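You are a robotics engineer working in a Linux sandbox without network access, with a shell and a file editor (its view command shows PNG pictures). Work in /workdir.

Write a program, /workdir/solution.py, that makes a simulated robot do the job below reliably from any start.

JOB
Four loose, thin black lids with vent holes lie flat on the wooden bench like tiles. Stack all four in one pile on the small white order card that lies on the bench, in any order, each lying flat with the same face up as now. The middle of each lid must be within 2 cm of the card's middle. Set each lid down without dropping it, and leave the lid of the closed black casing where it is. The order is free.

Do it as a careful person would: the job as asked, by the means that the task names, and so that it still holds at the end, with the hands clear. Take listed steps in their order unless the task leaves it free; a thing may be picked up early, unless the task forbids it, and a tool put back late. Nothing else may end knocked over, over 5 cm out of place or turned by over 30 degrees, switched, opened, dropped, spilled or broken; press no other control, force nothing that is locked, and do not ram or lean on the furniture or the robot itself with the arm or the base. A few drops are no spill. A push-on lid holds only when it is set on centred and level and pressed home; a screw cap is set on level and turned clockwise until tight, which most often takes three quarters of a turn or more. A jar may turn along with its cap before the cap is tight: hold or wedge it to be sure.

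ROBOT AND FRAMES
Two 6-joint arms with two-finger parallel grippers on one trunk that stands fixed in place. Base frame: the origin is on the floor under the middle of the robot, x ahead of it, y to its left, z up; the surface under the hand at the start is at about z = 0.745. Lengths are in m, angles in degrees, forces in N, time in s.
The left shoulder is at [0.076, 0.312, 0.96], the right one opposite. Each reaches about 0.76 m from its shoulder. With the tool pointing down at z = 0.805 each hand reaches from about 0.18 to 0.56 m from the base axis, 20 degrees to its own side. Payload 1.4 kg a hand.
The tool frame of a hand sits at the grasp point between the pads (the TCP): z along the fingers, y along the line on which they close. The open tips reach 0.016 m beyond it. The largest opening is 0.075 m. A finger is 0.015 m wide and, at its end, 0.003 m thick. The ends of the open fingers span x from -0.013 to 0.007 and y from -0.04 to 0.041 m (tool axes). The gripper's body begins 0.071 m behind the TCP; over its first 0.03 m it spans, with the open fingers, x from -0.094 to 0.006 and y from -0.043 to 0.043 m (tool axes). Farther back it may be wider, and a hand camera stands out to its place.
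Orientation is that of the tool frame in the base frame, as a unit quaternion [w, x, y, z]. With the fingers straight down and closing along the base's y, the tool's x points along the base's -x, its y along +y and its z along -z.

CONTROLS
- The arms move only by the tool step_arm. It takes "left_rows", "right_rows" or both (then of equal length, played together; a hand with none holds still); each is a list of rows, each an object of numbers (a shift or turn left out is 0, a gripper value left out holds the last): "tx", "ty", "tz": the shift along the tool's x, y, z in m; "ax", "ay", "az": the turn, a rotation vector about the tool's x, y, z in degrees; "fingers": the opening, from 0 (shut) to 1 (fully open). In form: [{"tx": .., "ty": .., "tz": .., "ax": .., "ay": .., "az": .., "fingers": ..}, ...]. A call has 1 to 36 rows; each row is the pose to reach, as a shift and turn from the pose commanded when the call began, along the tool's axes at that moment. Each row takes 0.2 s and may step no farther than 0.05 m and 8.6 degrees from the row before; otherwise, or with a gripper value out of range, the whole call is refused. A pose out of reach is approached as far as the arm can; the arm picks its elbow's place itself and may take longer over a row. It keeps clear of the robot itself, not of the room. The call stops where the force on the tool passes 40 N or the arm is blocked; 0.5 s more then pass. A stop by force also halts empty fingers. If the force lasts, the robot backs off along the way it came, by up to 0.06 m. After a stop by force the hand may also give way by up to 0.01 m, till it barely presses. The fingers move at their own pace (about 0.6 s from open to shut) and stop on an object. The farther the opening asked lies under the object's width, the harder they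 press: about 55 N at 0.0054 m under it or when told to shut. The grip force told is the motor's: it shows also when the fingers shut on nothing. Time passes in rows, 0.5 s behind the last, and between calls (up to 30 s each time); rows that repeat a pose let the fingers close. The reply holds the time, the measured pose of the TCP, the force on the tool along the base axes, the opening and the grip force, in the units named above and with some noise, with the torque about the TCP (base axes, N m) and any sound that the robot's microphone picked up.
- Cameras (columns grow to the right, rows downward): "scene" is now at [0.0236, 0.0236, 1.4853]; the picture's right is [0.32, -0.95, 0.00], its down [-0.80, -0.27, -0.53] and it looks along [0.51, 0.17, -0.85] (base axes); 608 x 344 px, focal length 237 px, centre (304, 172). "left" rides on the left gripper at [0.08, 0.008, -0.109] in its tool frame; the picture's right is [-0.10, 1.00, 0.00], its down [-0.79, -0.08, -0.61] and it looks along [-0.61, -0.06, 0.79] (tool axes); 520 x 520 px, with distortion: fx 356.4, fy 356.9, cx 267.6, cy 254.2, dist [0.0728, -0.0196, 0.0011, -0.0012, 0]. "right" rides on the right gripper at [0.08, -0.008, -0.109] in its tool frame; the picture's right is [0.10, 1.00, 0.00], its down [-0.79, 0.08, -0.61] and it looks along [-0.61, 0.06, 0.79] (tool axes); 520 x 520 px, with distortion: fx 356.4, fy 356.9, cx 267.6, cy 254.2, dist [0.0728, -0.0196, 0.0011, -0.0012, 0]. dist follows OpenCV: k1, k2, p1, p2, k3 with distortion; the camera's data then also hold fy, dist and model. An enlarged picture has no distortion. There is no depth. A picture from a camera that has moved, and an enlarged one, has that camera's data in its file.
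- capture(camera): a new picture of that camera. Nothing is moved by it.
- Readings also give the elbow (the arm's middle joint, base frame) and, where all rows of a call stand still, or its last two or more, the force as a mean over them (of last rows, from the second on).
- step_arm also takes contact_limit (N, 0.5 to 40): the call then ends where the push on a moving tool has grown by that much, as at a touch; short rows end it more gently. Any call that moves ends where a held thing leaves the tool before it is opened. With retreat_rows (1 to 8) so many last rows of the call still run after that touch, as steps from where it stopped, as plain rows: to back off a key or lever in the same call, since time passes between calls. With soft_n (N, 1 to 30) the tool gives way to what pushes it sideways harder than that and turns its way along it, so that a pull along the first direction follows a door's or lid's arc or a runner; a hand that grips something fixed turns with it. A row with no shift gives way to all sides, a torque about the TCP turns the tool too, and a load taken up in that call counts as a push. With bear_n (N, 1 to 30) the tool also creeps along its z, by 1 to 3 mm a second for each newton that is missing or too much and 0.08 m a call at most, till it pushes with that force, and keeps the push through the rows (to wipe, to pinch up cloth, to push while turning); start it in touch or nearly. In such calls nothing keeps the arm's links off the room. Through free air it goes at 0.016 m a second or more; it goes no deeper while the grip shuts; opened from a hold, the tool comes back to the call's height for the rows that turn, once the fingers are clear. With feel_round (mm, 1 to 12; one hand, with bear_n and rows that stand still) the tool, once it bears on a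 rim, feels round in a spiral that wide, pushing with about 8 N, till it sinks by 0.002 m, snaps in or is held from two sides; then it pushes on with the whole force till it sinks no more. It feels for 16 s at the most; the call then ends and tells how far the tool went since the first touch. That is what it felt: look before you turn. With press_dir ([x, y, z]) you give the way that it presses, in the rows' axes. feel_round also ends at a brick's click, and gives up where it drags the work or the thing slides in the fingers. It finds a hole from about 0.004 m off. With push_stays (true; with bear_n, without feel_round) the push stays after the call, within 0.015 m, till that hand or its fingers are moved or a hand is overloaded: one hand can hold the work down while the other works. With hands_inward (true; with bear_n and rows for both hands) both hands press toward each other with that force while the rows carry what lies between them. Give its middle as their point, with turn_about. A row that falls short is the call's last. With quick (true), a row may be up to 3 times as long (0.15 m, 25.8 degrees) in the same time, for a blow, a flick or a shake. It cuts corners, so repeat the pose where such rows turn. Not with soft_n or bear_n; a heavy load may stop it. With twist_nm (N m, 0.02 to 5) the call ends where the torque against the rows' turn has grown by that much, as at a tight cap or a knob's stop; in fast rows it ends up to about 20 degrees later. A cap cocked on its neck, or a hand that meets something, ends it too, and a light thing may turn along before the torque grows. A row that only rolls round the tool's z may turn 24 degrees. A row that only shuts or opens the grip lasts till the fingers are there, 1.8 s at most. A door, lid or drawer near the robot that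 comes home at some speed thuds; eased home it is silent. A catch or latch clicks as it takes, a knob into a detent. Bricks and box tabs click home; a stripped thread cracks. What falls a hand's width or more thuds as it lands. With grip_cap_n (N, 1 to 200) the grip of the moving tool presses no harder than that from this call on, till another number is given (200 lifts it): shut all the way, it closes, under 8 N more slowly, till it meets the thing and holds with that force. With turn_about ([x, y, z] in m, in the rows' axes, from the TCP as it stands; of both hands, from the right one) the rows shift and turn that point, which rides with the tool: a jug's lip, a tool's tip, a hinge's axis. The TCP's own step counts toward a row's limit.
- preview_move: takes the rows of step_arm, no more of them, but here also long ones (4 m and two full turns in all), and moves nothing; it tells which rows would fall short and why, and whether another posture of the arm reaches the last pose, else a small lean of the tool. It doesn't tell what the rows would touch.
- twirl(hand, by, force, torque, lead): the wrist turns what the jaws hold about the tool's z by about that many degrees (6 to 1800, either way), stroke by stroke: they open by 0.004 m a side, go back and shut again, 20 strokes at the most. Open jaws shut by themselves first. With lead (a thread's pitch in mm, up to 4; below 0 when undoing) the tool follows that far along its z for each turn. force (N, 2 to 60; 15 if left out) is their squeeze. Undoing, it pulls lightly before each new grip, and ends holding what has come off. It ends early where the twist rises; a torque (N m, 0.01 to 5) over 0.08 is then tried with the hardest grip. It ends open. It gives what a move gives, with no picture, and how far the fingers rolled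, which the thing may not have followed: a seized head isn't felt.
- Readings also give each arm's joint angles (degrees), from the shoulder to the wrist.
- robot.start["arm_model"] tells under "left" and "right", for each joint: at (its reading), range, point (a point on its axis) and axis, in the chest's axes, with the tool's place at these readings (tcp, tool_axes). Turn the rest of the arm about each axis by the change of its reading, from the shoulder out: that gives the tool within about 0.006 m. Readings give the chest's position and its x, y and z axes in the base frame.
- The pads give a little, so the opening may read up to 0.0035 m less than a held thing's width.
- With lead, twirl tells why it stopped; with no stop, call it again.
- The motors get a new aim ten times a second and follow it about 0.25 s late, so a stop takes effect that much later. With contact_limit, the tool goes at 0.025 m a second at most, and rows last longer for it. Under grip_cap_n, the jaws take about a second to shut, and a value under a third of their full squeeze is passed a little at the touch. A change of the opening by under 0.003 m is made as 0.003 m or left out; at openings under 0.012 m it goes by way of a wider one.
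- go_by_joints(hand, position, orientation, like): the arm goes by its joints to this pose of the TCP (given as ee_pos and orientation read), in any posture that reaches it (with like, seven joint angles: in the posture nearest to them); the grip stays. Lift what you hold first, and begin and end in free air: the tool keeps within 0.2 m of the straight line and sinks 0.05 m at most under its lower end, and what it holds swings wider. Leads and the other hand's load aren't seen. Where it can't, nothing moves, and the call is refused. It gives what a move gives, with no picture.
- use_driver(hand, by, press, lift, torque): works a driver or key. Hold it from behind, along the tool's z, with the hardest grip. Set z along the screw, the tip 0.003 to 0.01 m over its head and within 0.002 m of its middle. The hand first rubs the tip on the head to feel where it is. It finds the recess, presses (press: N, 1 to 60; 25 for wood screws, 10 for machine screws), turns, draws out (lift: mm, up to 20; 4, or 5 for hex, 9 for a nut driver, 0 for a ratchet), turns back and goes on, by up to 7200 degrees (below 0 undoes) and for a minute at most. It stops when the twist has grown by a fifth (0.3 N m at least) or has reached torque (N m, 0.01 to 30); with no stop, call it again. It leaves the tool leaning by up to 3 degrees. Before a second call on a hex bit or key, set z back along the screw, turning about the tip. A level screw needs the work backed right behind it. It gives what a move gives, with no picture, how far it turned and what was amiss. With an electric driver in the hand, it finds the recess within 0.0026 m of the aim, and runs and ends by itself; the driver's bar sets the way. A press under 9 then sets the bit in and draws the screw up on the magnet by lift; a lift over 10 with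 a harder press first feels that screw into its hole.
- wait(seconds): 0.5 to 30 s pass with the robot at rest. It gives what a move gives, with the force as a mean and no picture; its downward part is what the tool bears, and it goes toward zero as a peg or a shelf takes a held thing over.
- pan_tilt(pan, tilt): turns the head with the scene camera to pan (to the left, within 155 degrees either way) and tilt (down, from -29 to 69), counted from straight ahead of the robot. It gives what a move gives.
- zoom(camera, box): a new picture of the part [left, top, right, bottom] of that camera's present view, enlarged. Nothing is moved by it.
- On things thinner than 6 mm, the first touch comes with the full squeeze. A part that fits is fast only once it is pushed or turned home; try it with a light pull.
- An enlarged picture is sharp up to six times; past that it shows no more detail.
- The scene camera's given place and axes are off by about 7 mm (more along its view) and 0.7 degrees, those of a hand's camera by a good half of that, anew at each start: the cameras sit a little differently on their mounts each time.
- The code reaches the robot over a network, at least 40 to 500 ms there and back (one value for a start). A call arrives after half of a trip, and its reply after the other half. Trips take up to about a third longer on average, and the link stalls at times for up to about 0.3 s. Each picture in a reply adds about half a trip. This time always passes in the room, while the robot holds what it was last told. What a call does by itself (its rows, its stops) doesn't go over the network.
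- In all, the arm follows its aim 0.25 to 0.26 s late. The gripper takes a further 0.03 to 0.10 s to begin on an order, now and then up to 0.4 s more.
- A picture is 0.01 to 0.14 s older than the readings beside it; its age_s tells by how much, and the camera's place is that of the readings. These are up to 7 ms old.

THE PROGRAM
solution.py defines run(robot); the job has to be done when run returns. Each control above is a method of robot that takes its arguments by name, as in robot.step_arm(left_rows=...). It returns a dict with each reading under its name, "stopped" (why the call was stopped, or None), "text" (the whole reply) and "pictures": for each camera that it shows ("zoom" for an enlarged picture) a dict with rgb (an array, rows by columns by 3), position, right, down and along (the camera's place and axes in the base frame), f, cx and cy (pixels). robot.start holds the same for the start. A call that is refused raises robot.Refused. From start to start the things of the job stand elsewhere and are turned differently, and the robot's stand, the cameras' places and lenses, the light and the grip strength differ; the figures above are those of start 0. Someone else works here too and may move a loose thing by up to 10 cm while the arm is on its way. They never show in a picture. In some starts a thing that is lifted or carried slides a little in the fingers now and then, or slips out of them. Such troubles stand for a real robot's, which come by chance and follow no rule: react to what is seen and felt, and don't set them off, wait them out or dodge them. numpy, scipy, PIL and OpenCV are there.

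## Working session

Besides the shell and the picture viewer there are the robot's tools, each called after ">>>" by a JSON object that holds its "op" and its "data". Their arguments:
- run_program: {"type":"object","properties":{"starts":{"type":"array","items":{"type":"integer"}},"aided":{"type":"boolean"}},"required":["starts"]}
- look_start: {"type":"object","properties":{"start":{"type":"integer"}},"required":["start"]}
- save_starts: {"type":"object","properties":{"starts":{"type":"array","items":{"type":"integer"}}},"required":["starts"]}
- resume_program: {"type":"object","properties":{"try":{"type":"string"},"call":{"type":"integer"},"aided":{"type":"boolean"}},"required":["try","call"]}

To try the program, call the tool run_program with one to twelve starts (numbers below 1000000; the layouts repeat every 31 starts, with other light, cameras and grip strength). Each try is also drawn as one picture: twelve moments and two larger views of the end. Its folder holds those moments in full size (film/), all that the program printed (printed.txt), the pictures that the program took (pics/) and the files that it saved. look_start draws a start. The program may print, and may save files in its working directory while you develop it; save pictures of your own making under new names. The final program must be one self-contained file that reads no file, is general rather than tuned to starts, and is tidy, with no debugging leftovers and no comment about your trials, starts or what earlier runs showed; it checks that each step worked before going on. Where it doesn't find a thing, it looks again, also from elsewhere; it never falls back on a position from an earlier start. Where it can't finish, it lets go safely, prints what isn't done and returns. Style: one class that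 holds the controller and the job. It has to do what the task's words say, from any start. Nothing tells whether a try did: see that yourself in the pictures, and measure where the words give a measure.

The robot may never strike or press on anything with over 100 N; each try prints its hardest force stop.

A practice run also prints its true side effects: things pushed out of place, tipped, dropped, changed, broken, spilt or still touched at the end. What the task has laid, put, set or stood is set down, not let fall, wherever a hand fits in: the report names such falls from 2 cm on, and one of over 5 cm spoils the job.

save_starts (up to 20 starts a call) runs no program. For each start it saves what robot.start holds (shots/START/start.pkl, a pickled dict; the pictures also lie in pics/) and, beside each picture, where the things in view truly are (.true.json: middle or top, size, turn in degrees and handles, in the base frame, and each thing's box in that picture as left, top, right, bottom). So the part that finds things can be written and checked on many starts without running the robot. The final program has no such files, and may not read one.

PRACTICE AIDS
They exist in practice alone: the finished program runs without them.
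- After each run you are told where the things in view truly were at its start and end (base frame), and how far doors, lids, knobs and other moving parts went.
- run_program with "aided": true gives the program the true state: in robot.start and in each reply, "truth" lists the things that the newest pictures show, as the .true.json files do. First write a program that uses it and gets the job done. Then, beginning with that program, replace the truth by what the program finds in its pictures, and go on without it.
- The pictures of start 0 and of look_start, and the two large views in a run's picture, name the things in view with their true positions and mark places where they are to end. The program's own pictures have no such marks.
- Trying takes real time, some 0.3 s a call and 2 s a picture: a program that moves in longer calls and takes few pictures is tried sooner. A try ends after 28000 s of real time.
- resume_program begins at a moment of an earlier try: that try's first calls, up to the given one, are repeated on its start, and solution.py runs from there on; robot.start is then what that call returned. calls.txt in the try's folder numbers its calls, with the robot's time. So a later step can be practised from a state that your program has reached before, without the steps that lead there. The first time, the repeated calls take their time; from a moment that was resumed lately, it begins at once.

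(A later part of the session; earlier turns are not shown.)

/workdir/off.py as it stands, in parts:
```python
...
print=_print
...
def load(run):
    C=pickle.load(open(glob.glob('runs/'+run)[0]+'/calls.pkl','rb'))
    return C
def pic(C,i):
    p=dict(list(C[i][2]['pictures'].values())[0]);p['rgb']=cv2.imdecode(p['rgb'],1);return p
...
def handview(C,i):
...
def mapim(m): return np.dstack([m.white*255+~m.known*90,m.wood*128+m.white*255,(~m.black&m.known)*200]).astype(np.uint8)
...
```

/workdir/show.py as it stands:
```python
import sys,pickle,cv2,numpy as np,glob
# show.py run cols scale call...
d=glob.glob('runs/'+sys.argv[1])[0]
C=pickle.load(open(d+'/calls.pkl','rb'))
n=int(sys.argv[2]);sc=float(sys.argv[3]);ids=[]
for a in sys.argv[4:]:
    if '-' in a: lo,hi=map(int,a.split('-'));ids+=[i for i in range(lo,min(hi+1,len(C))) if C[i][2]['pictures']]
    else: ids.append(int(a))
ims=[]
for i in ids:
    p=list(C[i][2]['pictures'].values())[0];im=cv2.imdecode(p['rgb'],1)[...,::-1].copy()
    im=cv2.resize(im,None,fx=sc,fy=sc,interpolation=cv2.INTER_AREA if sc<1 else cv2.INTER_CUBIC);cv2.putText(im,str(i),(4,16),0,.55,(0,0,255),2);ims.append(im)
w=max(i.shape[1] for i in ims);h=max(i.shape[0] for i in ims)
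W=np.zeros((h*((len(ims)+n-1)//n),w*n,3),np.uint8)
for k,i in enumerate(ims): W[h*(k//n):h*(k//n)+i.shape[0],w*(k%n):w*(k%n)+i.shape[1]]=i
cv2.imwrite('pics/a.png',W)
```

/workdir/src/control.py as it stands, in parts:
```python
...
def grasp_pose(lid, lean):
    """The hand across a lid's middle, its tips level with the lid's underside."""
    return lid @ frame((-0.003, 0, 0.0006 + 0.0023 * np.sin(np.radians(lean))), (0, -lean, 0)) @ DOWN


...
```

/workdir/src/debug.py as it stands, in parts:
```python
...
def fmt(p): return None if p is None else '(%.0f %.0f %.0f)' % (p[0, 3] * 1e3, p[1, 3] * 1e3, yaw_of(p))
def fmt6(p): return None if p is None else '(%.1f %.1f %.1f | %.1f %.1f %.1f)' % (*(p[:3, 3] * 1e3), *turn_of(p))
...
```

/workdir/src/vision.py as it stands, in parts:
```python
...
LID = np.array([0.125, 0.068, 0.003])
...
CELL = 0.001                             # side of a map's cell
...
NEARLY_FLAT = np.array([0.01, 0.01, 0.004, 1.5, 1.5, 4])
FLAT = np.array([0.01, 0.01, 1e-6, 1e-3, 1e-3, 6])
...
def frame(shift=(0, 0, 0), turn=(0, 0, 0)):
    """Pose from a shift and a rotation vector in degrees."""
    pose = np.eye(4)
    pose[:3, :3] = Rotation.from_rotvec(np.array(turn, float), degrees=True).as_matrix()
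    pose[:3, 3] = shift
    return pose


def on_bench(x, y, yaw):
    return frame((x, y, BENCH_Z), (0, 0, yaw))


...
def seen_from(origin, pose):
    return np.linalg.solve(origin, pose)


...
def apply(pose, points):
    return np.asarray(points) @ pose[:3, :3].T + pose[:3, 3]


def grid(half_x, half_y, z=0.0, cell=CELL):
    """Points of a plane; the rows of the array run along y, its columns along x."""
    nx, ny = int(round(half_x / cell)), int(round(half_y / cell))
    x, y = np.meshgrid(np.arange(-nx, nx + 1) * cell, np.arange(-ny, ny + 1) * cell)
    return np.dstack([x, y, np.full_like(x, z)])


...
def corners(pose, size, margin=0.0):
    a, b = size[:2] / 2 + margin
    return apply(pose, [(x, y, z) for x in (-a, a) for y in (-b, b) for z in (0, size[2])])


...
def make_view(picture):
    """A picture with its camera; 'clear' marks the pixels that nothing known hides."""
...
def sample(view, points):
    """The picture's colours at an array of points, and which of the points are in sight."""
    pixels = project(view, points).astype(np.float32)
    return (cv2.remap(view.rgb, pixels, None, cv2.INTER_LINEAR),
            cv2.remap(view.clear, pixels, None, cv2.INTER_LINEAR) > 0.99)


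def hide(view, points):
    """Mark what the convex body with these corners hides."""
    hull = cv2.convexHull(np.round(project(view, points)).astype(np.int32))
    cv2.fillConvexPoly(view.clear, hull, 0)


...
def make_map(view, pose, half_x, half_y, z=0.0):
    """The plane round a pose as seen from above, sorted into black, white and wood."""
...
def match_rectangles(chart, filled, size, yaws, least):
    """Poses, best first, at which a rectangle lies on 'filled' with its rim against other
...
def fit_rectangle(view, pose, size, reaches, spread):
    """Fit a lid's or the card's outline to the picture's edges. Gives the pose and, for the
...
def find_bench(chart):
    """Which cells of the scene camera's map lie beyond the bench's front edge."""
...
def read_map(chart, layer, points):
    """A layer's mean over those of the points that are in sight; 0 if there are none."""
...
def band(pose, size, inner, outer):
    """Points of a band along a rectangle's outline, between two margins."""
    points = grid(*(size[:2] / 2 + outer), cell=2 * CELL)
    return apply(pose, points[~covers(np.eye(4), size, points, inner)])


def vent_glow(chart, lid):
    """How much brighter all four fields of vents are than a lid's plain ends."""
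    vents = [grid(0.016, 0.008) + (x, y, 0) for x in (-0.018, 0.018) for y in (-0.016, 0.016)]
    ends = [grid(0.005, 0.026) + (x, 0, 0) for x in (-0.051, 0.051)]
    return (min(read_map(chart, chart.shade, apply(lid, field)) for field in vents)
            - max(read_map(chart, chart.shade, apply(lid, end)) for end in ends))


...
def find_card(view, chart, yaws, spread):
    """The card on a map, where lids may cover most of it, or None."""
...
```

```bash
cd /workdir && grep -v '    \.' runs/008_start8/log.txt | grep -v 'card?' | cut -c1-170
```

```text
[4] survey 0 (461 -20 77) ['(380 -206 -2)', '(364 -423 -2)', '(412 208 -2)']
[4] TRANSFER right (380 -206 -2) (461 -20 0) True
[6] mount right [ 0.48 -0.35  0.75] (4.4 -1.3 6.7 | 0.0 0.1 -0.1)
[8] spot (7.0 9.8 -4.3 | -0.1 2.0 -0.7) [1. 1. 1. 1.]
[10] refit (0.6 0.1 1.5 | 0.3 -0.1 -0.1) [0.58 1.   1.   1.  ] hand (-5.7 1.8 25.9 | -0.1 -10.6 0.2)
[12] refit (0.4 -0.2 0.5 | -0.1 0.0 -0.1) [0.48 1.   1.   1.  ] hand (-3.1 1.8 18.1 | -0.1 -10.1 0.1)
[14] refit (0.1 -0.2 -0.2 | -0.0 0.0 0.0) [0.06 1.   1.   1.  ] hand (0.3 2.3 15.1 | 0.1 -10.8 -0.1)
[16] refit (0.0 0.0 -0.1 | 0.1 -0.0 -0.0) [0.77 1.   1.   1.  ] hand (-3.2 -0.2 8.1 | -0.2 -9.9 -0.1)
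[21] refit (0.4 -0.0 0.0 | 0.1 0.0 0.0) [0.74 1.   0.83 0.83] hand (-1.5 -0.1 0.8 | -0.2 -10.0 -0.2)
[21] CONTACT right lean 10 steps 3 (1.5 -0.1 -0.2 | -0.2 -0.0 -0.2)
[23] refit (0.0 -0.1 0.1 | 0.0 -0.0 -0.0) [0.74 1.   0.61 0.68] hand (-1.3 0.1 0.8 | -0.2 -10.1 -0.2)
[26] held (0.0 0.0 -0.0 | -0.0 -0.0 -0.0) [1.   1.   0.61 0.68]
[26] card (2.5 1.9 4.5 | -0.2 -0.0 -0.0)
[26] over (1.5 -3.5 19.2 | 0.4 -0.1 0.3)
[28] held (0.0 -0.0 -0.0 | -0.0 0.0 -0.0) [0.97 1.   0.61 0.68]
[28] card (-0.0 -0.0 0.3 | -0.0 -0.1 0.0)
[28] over (0.7 -0.7 13.6 | 0.1 0.2 -0.0)
[30] held (0.0 0.0 -0.0 | -0.0 0.0 -0.0) [1.   1.   0.61 0.68]
[30] card (0.3 0.2 -0.2 | -0.0 -0.0 0.0)
[30] over (2.3 1.1 13.0 | 0.4 -0.2 -0.0)
[32] held (0.0 -0.0 -0.0 | -0.0 0.0 -0.0) [0.87 1.   0.59 0.68]
[32] card (-0.1 -0.6 0.0 | 0.1 0.0 -0.0)
[32] over (-1.7 -0.0 5.3 | -0.2 0.0 0.2)
[44] survey 0 (461 -20 77) ['(461 -19 0)', '(364 -423 -2)', '(412 208 -2)', '(321 -422 -2)']
[44] SLIDE left (412 208 -2) (426 222 -2)
[46] mount left [0.45 0.35 0.75] (0.6 0.8 0.7 | -0.0 0.1 -0.3)
[48] spot (-0.9 12.6 -3.6 | -1.5 1.7 -2.7) [1.   1.   0.19 1.  ]
[63] survey 0 (461 -20 77) ['(425 221 -2)', '(461 -19 0)', '(364 -423 -2)', '(385 141 -3)', '(321 -422 -2)']
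[63] TRANSFER left (385 141 -3) (461 -20 0) True
[65] spot (-0.2 11.3 -4.3 | -0.7 2.3 -2.3) [0.48 1.   1.   1.  ]
[67] refit (2.7 5.9 2.8 | 0.1 0.1 0.4) [0.19 1.   1.   0.63] hand (-4.3 -8.7 22.6 | -0.1 -12.7 -0.7)
[69] refit (-0.3 -0.1 -0.3 | -0.2 -0.0 0.0) [0.06 1.   1.   1.  ] hand (-1.3 -3.3 16.6 | 0.3 -12.2 -0.3)
[71] refit (-0.4 -0.0 0.1 | -0.0 0.0 -0.1) [0. 1. 1. 1.] hand (0.9 0.4 13.6 | 0.3 -12.4 0.2)
[73] refit (-0.0 -0.8 0.0 | -0.1 0.0 -0.1) [0.32 1.   1.   1.  ] hand (-2.3 1.7 9.0 | 0.3 -12.4 0.1)
[75] refit (0.1 -0.5 0.2 | -0.1 0.0 -0.0) [0.29 1.   0.88 1.  ] hand (-4.2 2.2 7.6 | 0.5 -12.0 0.1)
[77] refit (-0.1 -0.2 -0.3 | 0.0 -0.0 -0.1) [0.23 1.   1.   1.  ] hand (-4.5 0.6 7.6 | -0.0 -11.9 -0.0)
[82] refit (0.6 0.8 -0.4 | 0.1 0.0 0.1) [0.26 1.   0.85 0.83] hand (-3.2 0.1 1.1 | -0.1 -12.0 -0.1)
[82] CONTACT left lean 12 steps 5 (-0.2 0.1 0.0 | -0.1 0.0 -0.1)
[84] refit (0.0 0.0 0.1 | -0.0 -0.0 -0.0) [0.32 1.   0.68 0.56] hand (-3.1 -0.0 1.1 | -0.1 -12.0 -0.0)
[87] held (-0.6 0.0 0.0 | -0.0 -0.2 0.0) [1.   1.   0.69 0.14]
[87] card (6.0 -3.0 5.5 | 0.2 -0.1 -0.0)
[87] over (-5.5 -5.0 17.2 | -0.7 -0.5 -0.3)
[89] held (-0.6 -0.0 -0.0 | -0.0 -0.3 0.0) [1.   1.   0.69 0.1 ]
[89] card (2.5 -1.0 0.2 | 0.1 0.1 0.2)
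[89] over (-4.2 -5.3 13.6 | -0.1 -0.1 -0.1)
[91] held (-0.7 0.0 0.0 | 0.0 -0.3 0.0) [1.   1.   0.69 0.08]
[91] card (0.2 -0.0 -0.2 | -0.1 -0.0 0.1)
[91] over (-2.6 -2.3 9.3 | 0.1 0.2 -0.1)
[93] held (-1.9 0.0 -0.0 | 0.0 -1.0 -0.0) [0.94 1.   0.59 0.56]
[93] card (0.2 0.2 0.2 | 0.0 0.1 -0.1)
[93] over (-0.6 -0.1 7.9 | 0.2 0.1 0.0)
[104] survey 0 (461 -20 77) ['(462 -18 0)', '(425 221 -2)', '(364 -423 -2)', '(321 -422 -2)']
[104] TRANSFER left (425 221 -2) (461 -20 0) True
[106] spot (-1.1 11.5 -4.4 | -1.1 1.9 -2.3) [1. 1. 1. 1.]
[108] refit (1.2 5.5 2.2 | -0.0 -0.3 0.2) [0.42 1.   1.   0.69] hand (-2.1 -8.2 22.6 | 0.3 -10.3 -0.0)
[110] refit (-0.0 0.4 0.5 | -0.2 -0.0 0.1) [0.45 1.   1.   1.  ] hand (-0.4 -2.0 17.7 | 0.5 -10.0 -0.5)
[112] refit (-0.2 0.3 -0.2 | 0.1 -0.0 0.0) [0.65 1.   1.   1.  ] hand (-0.8 0.2 12.5 | 0.1 -10.5 -0.1)
[114] refit (-0.0 -0.6 -0.1 | 0.1 0.0 -0.0) [1. 1. 1. 1.] hand (-2.3 0.5 9.9 | 0.0 -10.1 -0.1)
[118] refit (0.3 0.5 -0.1 | -0.1 0.0 -0.0) [0.97 1.   0.81 0.86] hand (-1.1 0.2 1.2 | 0.1 -10.3 -0.1)
[118] CONTACT left lean 10 steps 3 (1.9 0.2 0.2 | 0.1 -0.3 -0.1)
[120] refit (0.3 -0.6 0.3 | 0.1 -0.0 -0.1) [0.97 1.   0.68 0.56] hand (-1.1 -0.0 1.0 | -0.2 -10.2 0.1)
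[123] held (-0.3 0.0 0.0 | 0.0 -0.2 0.0) [0.84 1.   0.69 0.12]
[123] card (5.8 -3.8 5.8 | 0.6 -0.3 0.1)
[123] over (-5.5 -4.3 17.6 | -0.9 -0.7 -0.2)
[125] held (-0.6 -0.0 -0.0 | -0.0 -0.4 0.0) [0.84 1.   0.69 0.08]
[125] card (2.0 -0.9 0.3 | -0.0 0.1 0.2)
[125] over (-3.7 -5.1 13.1 | -0.4 -0.3 -0.2)
[127] held (0.0 0.0 0.0 | 0.0 -0.0 -0.0) [0.94 1.   0.68 0.05]
[127] card (1.0 -0.6 -0.2 | 0.2 0.1 0.1)
[127] over (-3.8 -3.6 8.8 | 0.3 -0.1 -0.4)
[129] held (-2.9 0.0 -0.0 | -0.0 -1.9 -0.0) [0.55 1.   0.36 0.36]
[129] card (0.0 0.2 0.3 | -0.0 0.1 -0.0)
[129] over (0.9 0.6 6.8 | 0.4 -0.2 0.2)
[140] survey 0 (461 -20 77) ['(463 -18 0)', '(364 -423 -2)', '(321 -422 -2)']
[140] SLIDE right (321 -422 -2) (376 -517 -2)
[142] PRINT Trouble: a lid is not where the scene camera saw it.
[145] survey 0 (461 -20 77) ['(463 -18 0)', '(364 -423 -2)', '(321 -422 -2)']
[145] SLIDE right (321 -422 -2) (376 -517 -2)
[147] PRINT Trouble: a lid is not where the scene camera saw it.
[150] survey 0 (461 -20 77) ['(463 -18 0)', '(364 -423 -2)', '(321 -421 -2)']
[150] SLIDE right (321 -421 -2) (376 -517 -2)
[152] spot (54.0 11.2 -4.6 | 0.8 2.1 -0.6) [1. 1. 1. 1.]
[171] survey 0 (461 -20 77) ['(463 -18 0)', '(418 -516 -2)']
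[171] TRANSFER right (418 -516 -2) (461 -20 0) True
[173] spot (12.8 14.6 -0.8 | 0.9 1.5 -0.8) [0.1  1.   0.98 1.  ]
[175] refit (1.0 -1.9 -0.4 | 0.3 -0.0 -0.1) [0.61 1.   0.93 1.  ] hand (-2.9 3.7 16.1 | -0.1 -11.0 0.4)
[177] refit (-0.5 -1.4 0.3 | -0.2 -0.0 -0.1) [0.65 1.   0.78 1.  ] hand (-2.5 4.9 14.0 | 0.2 -11.5 0.4)
[179] refit (-0.0 0.2 -0.2 | 0.2 0.0 0.0) [0.65 1.   1.   1.  ] hand (-1.7 0.8 13.4 | 0.2 -12.3 -0.2)
[181] refit (-0.0 -0.2 -0.0 | -0.2 0.0 -0.0) [0.71 1.   1.   1.  ] hand (-1.6 0.4 11.6 | 0.1 -12.6 -0.2)
[183] refit (0.0 0.1 -0.1 | 0.1 0.0 -0.0) [0.74 1.   1.   1.  ] hand (-1.6 0.3 10.9 | 0.0 -12.7 -0.2)
[188] refit (0.3 -0.6 -0.1 | 0.1 0.0 0.0) [0.74 1.   1.   0.78] hand (1.3 -1.7 1.0 | -0.4 -13.2 -0.2)
[188] CONTACT right lean 12 steps 4 (4.3 -1.7 -0.0 | -0.4 -1.2 -0.2)
[190] refit (-0.0 -0.6 -0.1 | -0.2 0.0 -0.1) [0.74 1.   0.63 0.68] hand (1.3 0.1 0.7 | 0.0 -13.3 -0.1)
[194] held (0.0 -0.0 -0.0 | -0.0 -0.0 0.0) [0.06 1.   0.63 0.68]
[194] card (-2.9 6.8 0.9 | 0.2 0.9 0.3)
[194] over (7.6 0.8 23.1 | 1.3 -0.7 -0.3)
[196] held (0.0 -0.0 -0.0 | -0.0 -0.0 0.0) [0.03 1.   0.63 0.68]
[196] card (-0.1 -0.3 -0.3 | -0.1 -0.0 -0.0)
[196] over (1.2 0.2 14.0 | 0.1 0.1 -0.1)
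[198] held (0.0 -0.0 -0.0 | -0.0 -0.0 0.0) [0.03 1.   0.63 0.68]
[198] card (-0.3 -0.2 0.3 | -0.1 -0.0 0.0)
[198] over (1.7 1.0 11.6 | 0.3 -0.1 -0.1)
[200] held (-1.0 -0.0 -0.0 | 0.0 -0.4 -0.0) [0.42 1.   0.61 0.69]
[200] card (0.1 -0.0 -0.1 | -0.0 -0.1 -0.0)
[200] over (-2.3 -0.4 5.5 | -0.2 0.3 -0.0)
[211] survey 0 (461 -20 77) ['(463 -18 0)']
[213] survey 20 (463 -20 77) ['(465 -19 0)']
[215] survey -20 (459 -19 77) ['(462 -18 0)']
[217] survey 0 (461 -20 77) ['(463 -19 -0)']
[217] PRINT Not done: only 3 of the four lids are known to be stacked on the card.
```

```bash
cd /workdir && python3 show.py '008_start8' 1 1.5 4 && cat t4.py && grep -v '    \.' runs/008_start16/log.txt | grep -E 'survey|TRANS|SLIDE|PRINT|card|over|CONTACT' | cut -c1-150
```

```text
exec(open('t2.py').read().split('ims=[]')[0])
def one(name,pic,T):
    v=make_view(pic);t0=time.time()
    m=make_map(v,on_bench(.52,0,0),.32,.7,0.002)
    m.bench=find_bench(m);m.white&=cv2.dilate(m.bench.astype(np.uint8),np.ones((1,41)))>0
    lids=find_lids(v,m,np.zeros_like(m.black))
    c=find_card(v,m,np.arange(-90,90,5),FLAT)
    def err(p,n): return min((p[:2,3]-t['centre'][:2] for t in T if n in t['name']),key=np.linalg.norm).round(3)*1e3
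    print(name,'edge',m.points[700,np.argmax(m.bench[700]),0].round(3),'card',None if c is None else err(c,'card'),len(lids),*[f"{err(l,'vented')} {vent_glow(m,l):.2f}" for l in lids],round(time.time()-t0,1),
     'other glow %.3f'%max([vent_glow(m,p) for s,p in match_rectangles(m,m.black,LID,np.arange(-90,90,5),.42) if np.linalg.norm(err(p,'vented'))>90 and read_map(m,m.black,band(p,LID,-.007,-.003))>.8]+[0]))
for f in sorted(glob.glob('runs/00[45]_*/log.pkl')):
    L=pickle.load(open(f,'rb'))
    r=[r for t,r,_,_ in L if t=='wide'][0]
    one(f[5:16],r['pictures']['zoom'],r['truth'])
import json
for s in range(20):
    r=pickle.load(open(f'shots/{s}/start.pkl','rb'))
    one(s,r['pictures']['scene'],json.load(open(f'shots/{s}/pics/000_scene.true.json'))['things'])
[4]    card? [1.   0.97 0.98 0.98] True
[4] survey 0 (540 78 5) ['(606 322 6)', '(507 -288 5)', '(501 -148 5)', '(507 167 5)']
[4] TRANSFER left (507 167 5) (540 78 39) True
[20] CONTACT left lean 12 steps 3 (1.3 -0.7 0.7 | -0.1 -0.3 -0.2)
[25]    card? [0.56 0.   0.13 0.4 ] True
[25] card (-3.1 3.3 4.3 | 0.1 0.3 -0.1)
[25] over (1.2 -5.1 20.5 | -0.6 0.1 0.0)
[27]    card? [0.5  0.   0.27 0.33] True
[27] card (0.0 -0.3 0.5 | -0.2 -0.2 0.0)
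[27] over (-0.7 1.2 7.8 | 0.7 -0.0 -0.0)
[40]    card? [0.97 0.88 0.65 0.63] True
[40] survey 0 (540 79 5) ['(606 322 6)', '(507 -288 5)', '(501 -148 5)', '(542 78 38)']
[40] TRANSFER right (501 -148 5) (540 79 38) True
[56] CONTACT right lean 32 steps 3 (0.2 -1.1 -0.4 | 0.1 -0.1 0.1)
[61]    card? [0.65 0.21 0.28 0.17] False
[61] card None
[62] PRINT Trouble: the card is not where the scene camera saw it.
[77]    card? [0.88 0.82 0.63 0.6 ] True
[77] survey 0 (540 78 5) ['(606 322 6)', '(507 -288 5)', '(508 -145 5)', '(542 78 38)']
[77] TRANSFER right (508 -145 5) (540 78 38) True
[91] CONTACT right lean 32 steps 3 (1.9 -0.5 -0.4 | 0.1 -0.4 0.0)
[96]    card? [0.65 0.21 0.28 0.18] False
[96] card None
[96] over (-0.8 -2.0 23.4 | -0.0 -0.3 -0.3)
[98]    card? [0.65 0.15 0.4  0.27] False
[98] card None
[98] over (-0.6 -0.7 15.0 | 0.1 0.2 -0.2)
[100]    card? [0.62 0.12 0.45 0.3 ] False
[100] card None
[100] over (0.2 -0.2 10.7 | 0.1 0.0 -0.2)
[111]    card? [0.97 0.5  0.68 0.52] True
[111] survey 0 (539 78 4) ['(558 88 38)', '(606 322 6)', '(542 76 38)', '(507 -288 5)']
[111] SLIDE left (558 88 38) (496 196 38)
[134]    card? [0.97 0.82 0.78 0.53] True
[134] survey 0 (540 78 5) ['(606 322 6)', '(507 -288 5)', '(479 197 30)', '(545 89 42)']
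[134] TRANSFER left (479 197 30) (540 78 42) True
[148] CONTACT left lean 12 steps 3 (1.1 0.1 0.6 | -0.1 -0.2 0.0)
[153]    card? [0.56 0.03 0.28 0.37] True
[153] card (-2.4 3.3 5.0 | 0.1 -0.3 0.8)
[153] over (0.4 -3.1 19.3 | -0.1 0.4 -1.0)
[155]    card? [0.56 0.03 0.35 0.35] True
[155] card (0.1 0.4 -0.1 | 0.1 -0.0 0.0)
[155] over (-0.4 -1.1 12.3 | 0.1 0.4 -0.2)
[157]    card? [0.53 0.   0.4  0.33] True
[157] card (0.1 -0.2 0.3 | -0.2 0.1 0.0)
[157] over (-0.0 0.0 7.0 | 0.3 -0.3 0.2)
[170]    card? [0.59 1.   0.57 0.45] True
[170] survey 0 (542 78 4) ['(606 322 6)', '(507 -288 5)', '(543 78 43)', '(543 92 42)']
[170] TRANSFER left (606 322 6) (542 78 43) True
[189] CONTACT left lean 14 steps 5 (1.1 -0.0 0.6 | 0.0 -0.3 0.0)
[194]    card? [0.41 0.   0.13 0.33] True
[194] card (-3.9 7.5 5.1 | 0.1 0.1 1.7)
[194] over (-1.3 -8.3 19.2 | -0.7 -0.1 -1.8)
[196]    card? [0.53 0.   0.28 0.33] True
[196] card (0.4 1.4 -0.3 | 0.3 0.2 0.1)
[196] over (-2.6 -3.6 13.5 | -0.1 0.1 -0.7)
[198]    card? [0.53 0.   0.37 0.33] True
[198] card (0.6 0.7 0.6 | -0.5 -0.1 0.1)
[198] over (-3.3 -1.5 9.5 | 0.6 0.0 -0.1)
[200]    card? [0.53 0.06 0.45 0.28] True
[200] card (0.3 0.3 -1.0 | 0.5 0.5 0.0)
[200] over (-2.2 3.0 0.3 | 0.1 0.0 0.1)
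[202]    card? [0.5  0.06 0.4  0.32] True
[202] card (-0.1 0.0 0.1 | 0.2 -0.0 0.0)
[202] over (-0.4 0.2 6.7 | -0.3 0.0 0.1)
[215]    card? [0.82 0.97 0.65 0.47] True
[215] survey 0 (542 78 4) ['(507 -288 5)', '(544 76 43)', '(543 92 42)']
[215] TRANSFER right (507 -288 5) (542 78 43) True
[230] CONTACT right lean 34 steps 3 (4.0 -0.5 -0.2 | -0.1 -0.7 -0.1)
[235]    card? [0.06 0.29 0.33 0.  ] False
[235]    card? [0.5  0.   0.2  0.08] False
[235] card None
[235] over (-1.8 -2.6 22.9 | 0.0 -0.2 -0.7)
[237] card None
[237] over (-0.3 0.8 16.7 | 0.2 -0.2 0.0)
[239]    card? [0.5  0.32 0.5  0.18] False
[239] card None
[239] over (-0.2 0.6 9.7 | -0.0 0.1 -0.0)
[249]    card? [0.91 0.56 0.62 0.4 ] True
[249] survey 0 (541 78 5) ['(563 92 43)', '(536 85 42)']
[249] SLIDE left (563 92 43) (531 213 43)
[273]    card? [0.74 1.   0.63 0.43] True
[273] survey 0 (543 78 4) ['(524 223 57)', '(543 92 42)', '(545 76 42)']
[273] TRANSFER left (524 223 57) (543 78 42) True
[295] CONTACT left lean 14 steps 6 (1.4 -3.3 1.1 | -1.0 -0.3 -0.2)
[300]    card? [0.32 0.   0.07 0.32] False
[300] card None
[300] over (0.3 1.3 24.5 | -0.2 -0.1 0.2)
[302]    card? [0.38 0.03 0.22 0.32] True
[302] card (-5.1 1.9 6.8 | -0.2 -0.3 1.0)
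[302] over (3.2 -4.3 9.6 | 0.3 0.1 -0.8)
[304]    card? [0.44 0.   0.4  0.33] True
[304] card (0.2 0.1 -0.3 | 0.1 0.1 -0.1)
[304] over (0.6 -0.1 0.7 | 0.2 0.2 -0.3)
[316]    card? [0.82 0.74 0.65 0.38] True
[316] survey 0 (542 78 5) ['(543 92 42)', '(551 83 42)']
[316] PRINT All four lids are stacked on the card.
```

View /workdir/pics/a.png

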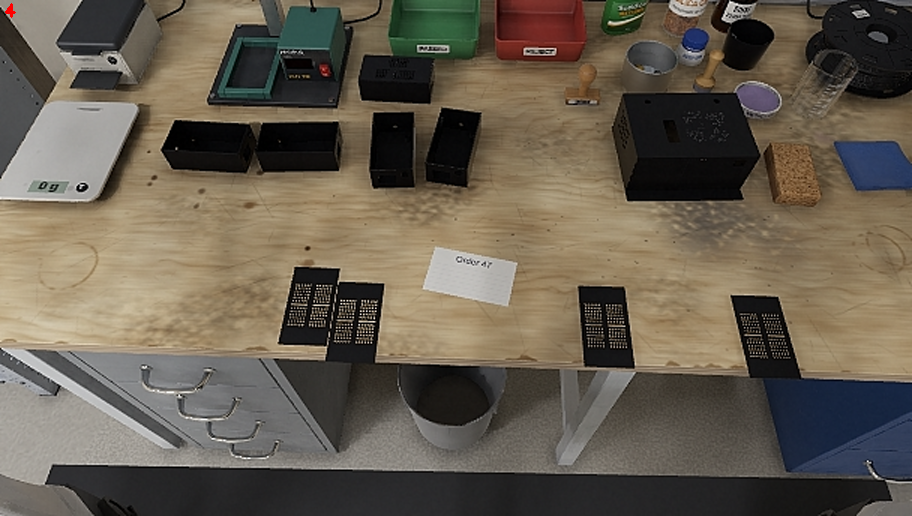

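```bash
cd /workdir && python3 show.py '008_start16' 3 1 61 100 235 239 300 194
```

```text
(no output)
```

View /workdir/pics/a.png

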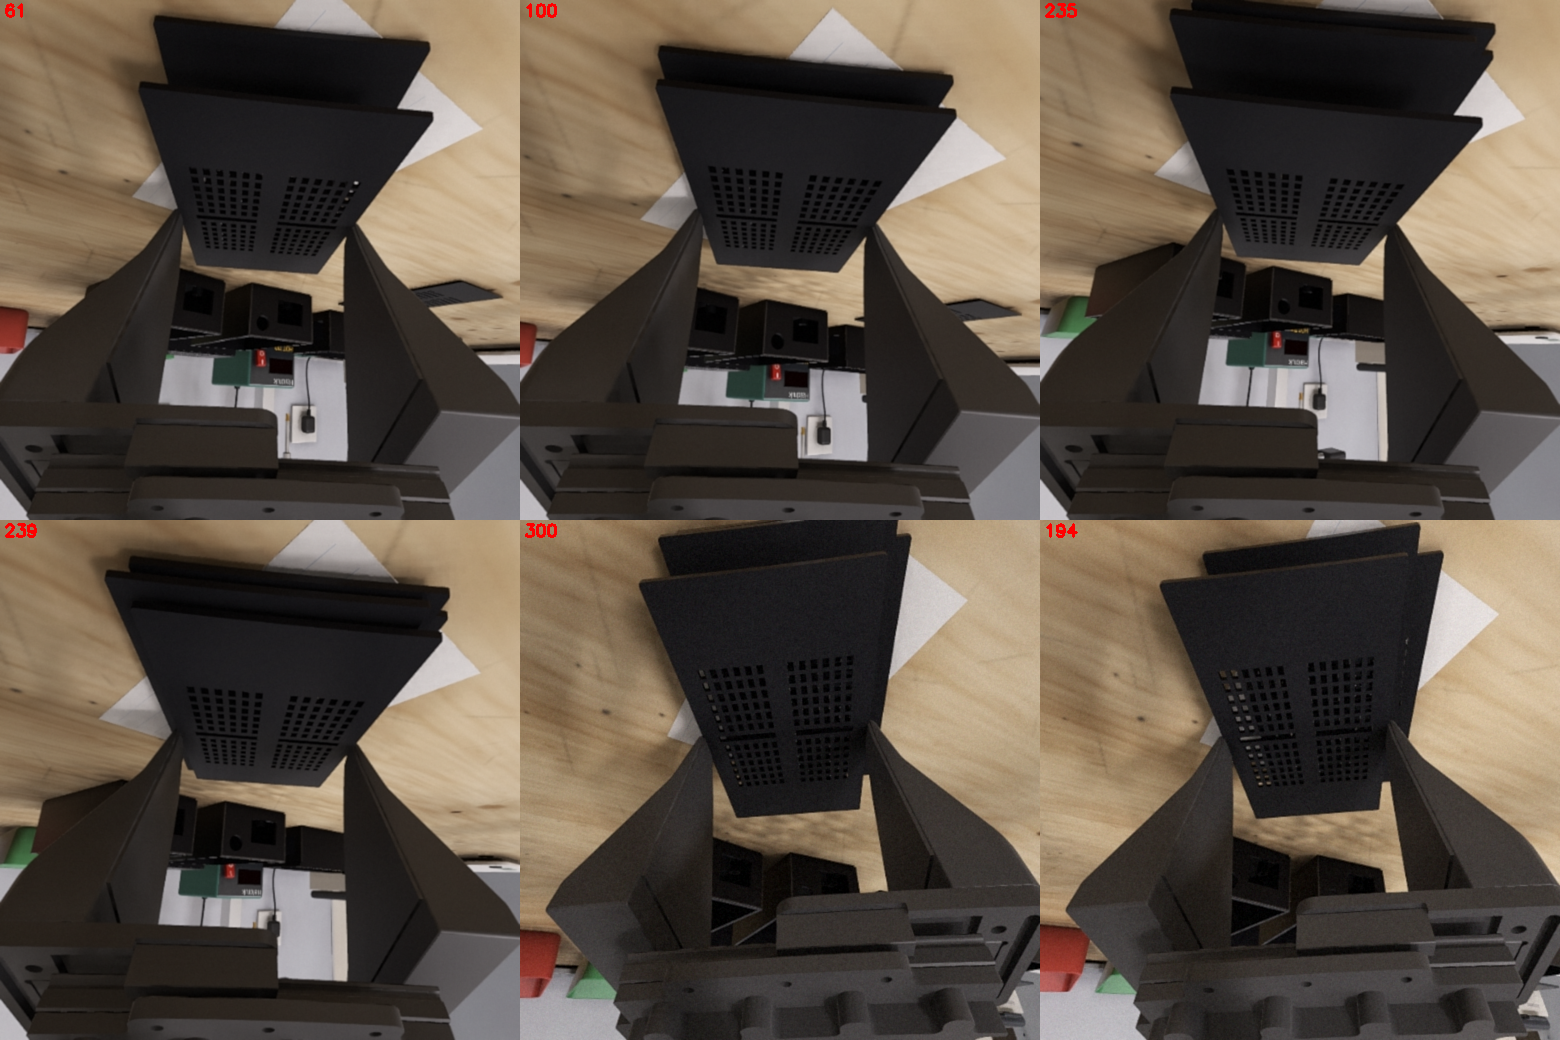

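```bash
cd /workdir && cat t5.py; cat > t6.py <<'E'
exec(open('off.py').read())
C=load('008_start16')
ims=[]
for i,lean in ((61,32),(100,32),(239,34),(300,14)):
    v,at=handview(C,i)
    lid=at@np.linalg.inv(grasp_pose(np.eye(4),lean))
    hide(v,corners(lid,LID,.001))
    h={61:.026,100:.014,239:.016,300:.03}[i]
    card=lid@frame((0,0,-h),(0,0,-34))
    m=make_map(v,card,.12,.12)
    rgb,_=sample(v,m.points)
    c=find_card(v,m,np.arange(-9,10,3),NEARLY_FLAT)
    print(i,fmt6(None if c is None else seen_from(card,c)))
    ims.append(np.vstack([rgb[...,::-1].astype(np.uint8),mapim(m)]))
cv2.imwrite('pics/a.png',cv2.resize(np.hstack(ims),None,fx=1.6,fy=1.6))
E
python3 t6.py
```

```text
exec(open('off.py').read())
C=load('006*');ims=[];ms=[]
for i in (24,32,58,63,89,95):
    v,at=handview(C,i)
    held,s=fit_rectangle(v,at@np.linalg.inv(grasp_pose(np.eye(4),2)),LID,(.004,.002),FREE*.2)
    hide(v,corners(held,LID,.001))
    E=frame((.444,.057,.745),(-.5,-2.9,-2))@frame(turn=(0,0,-19))
    m=make_map(v,E,.12,.12);c=find_card(v,m,np.arange(-9,10,3),np.array([.01,.01,.004,1.5,1.5,4]))
    print(i,None if c is None else (fmt6(seen_from(E,c)),fmt6(seen_from(c@frame(turn=(0,0,19)),held))))
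    ims.append(cv2.resize(draw(v,(held,LID),(c,CARD)),(241,241),interpolation=cv2.INTER_AREA));ms.append(mapim(m))
for i in (38,69,101):
    v=make_view(pic(C,i));m=make_map(v,on_bench(.52,0,0),.32,.7,.0015);m.bench=find_bench(m);m.white&=m.bench
    print(i,fmt6(find_card(v,m,np.arange(-90,90,5),FLAT)))
cv2.imwrite('pics/a.png',np.vstack([np.hstack(ims),np.hstack(ms)]))
   card? [0.65 0.21 0.28 0.2 ] False
61 None
   card? [0.65 0.12 0.45 0.3 ] False
100 None
   card? [0.59 0.32 0.5  0.22] False
239 None
   card? [0.41 0.09 0.18 0.32] True
300 (-6.2 0.6 2.5 | 0.1 0.2 -2.8)
```

View /workdir/pics/a.png

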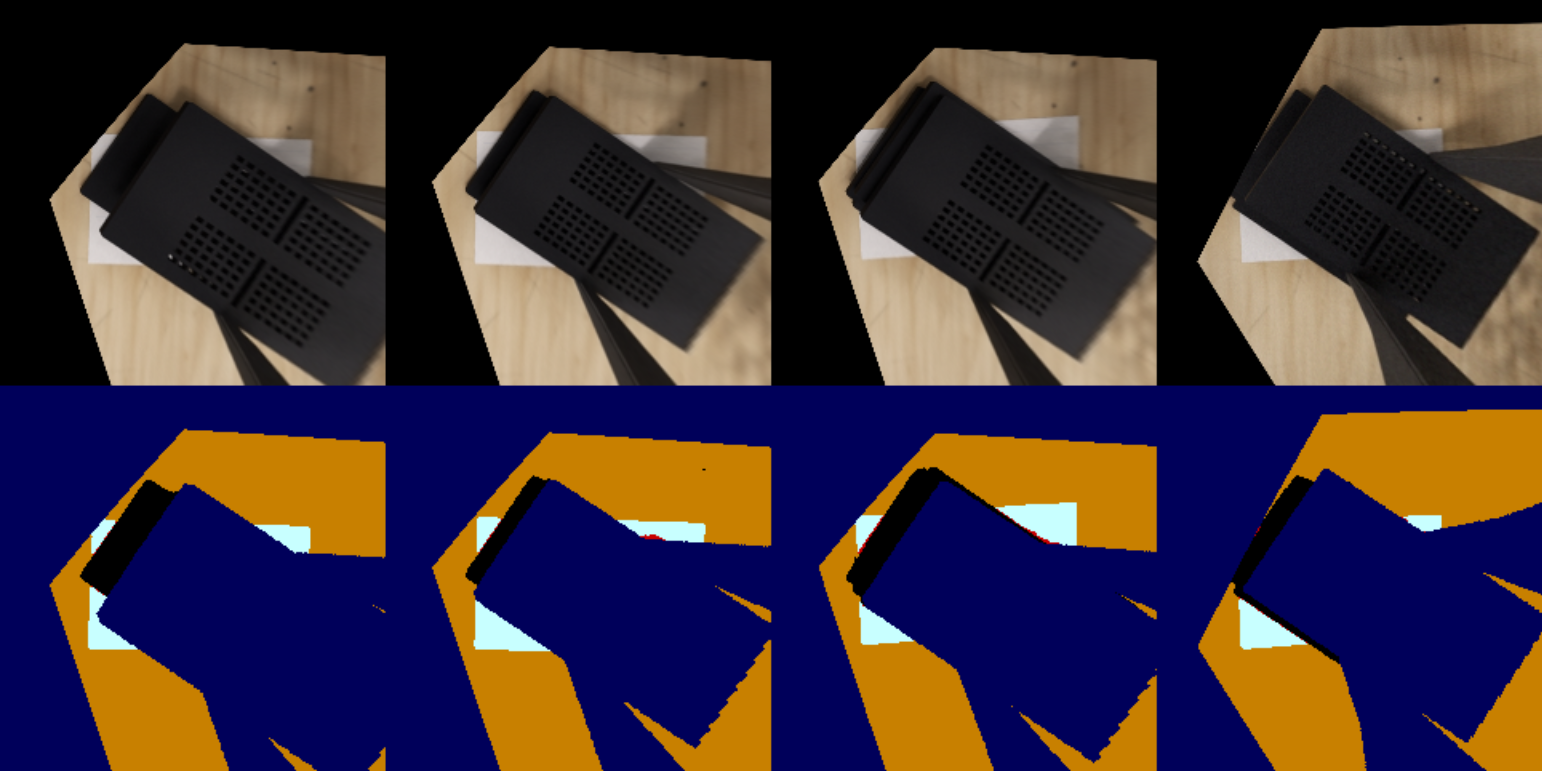

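```bash
cd /workdir && cat > t7.py <<'E'
exec(open('off.py').read())
C=load('008_start8')
for i in (4,44):
    v=make_view(pic(C,i));m=make_map(v,on_bench(.52,0,0),.32,.7,.0015);m.bench=find_bench(m);m.white&=m.bench
    for s,lid in match_rectangles(m,m.black,LID,np.arange(-90,90,5),.42):
        if lid[0,3]<.5 and lid[0,3]>.3:
            body=apply(lid, grid(*(LID[:2] / 2 - 0.003), cell=2 * CELL))
            l2,sides=fit_rectangle(v, lid, LID, (0.006, 0.005), FLAT)
            print(i,round(s,2),fmt(lid),'bench %.2f rim %.2f glow %.3f'%(read_map(m,m.bench,body),read_map(m,m.black,band(lid,LID,-.007,-.003)),vent_glow(m,lid)),fmt(l2),sides)
rgb,_=sample(v,m.points)
cv2.imwrite('pics/a.png',np.vstack([np.rot90(rgb[...,::-1].astype(np.uint8)[:,:350]),np.rot90((mapim(m)*(.6+.4*m.bench[...,None])).astype(np.uint8)[:,:350])]))
E
python3 t7.py
```

```text
4 0.69 (380 -206 -5) bench 1.00 rim 0.91 glow 0.205 (380 -206 -2) [1.   0.87 0.98 0.98]
4 0.6 (364 -424 -5) bench 0.95 rim 0.91 glow 0.144 (364 -423 -2) [0.23 1.   1.   0.98]
4 0.53 (412 210 -5) bench 1.00 rim 0.85 glow 0.229 (412 208 -2) [1.   0.74 0.53 1.  ]
4 0.44 (300 -426 5) bench 0.43 rim 0.88 glow -0.154 (300 -421 -2) [0.   0.16 0.46 0.47]
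4 0.42 (326 -422 0) bench 0.64 rim 0.84 glow -0.125 (321 -421 -2) [0.   0.19 0.64 0.64]
44 0.6 (460 -18 0) bench 1.00 rim 0.96 glow 0.336 (461 -19 0) [1. 1. 1. 1.]
44 0.6 (362 -424 0) bench 0.93 rim 0.94 glow 0.143 (364 -423 -2) [0.19 1.   0.98 1.  ]
44 0.53 (412 210 -5) bench 1.00 rim 0.85 glow 0.231 (412 208 -2) [1.   0.81 0.46 1.  ]
44 0.44 (300 -426 5) bench 0.43 rim 0.87 glow -0.156 (300 -421 -2) [0.   0.06 0.46 0.47]
44 0.43 (326 -422 0) bench 0.64 rim 0.84 glow -0.128 (321 -422 -2) [0.   0.19 0.63 0.64]
```

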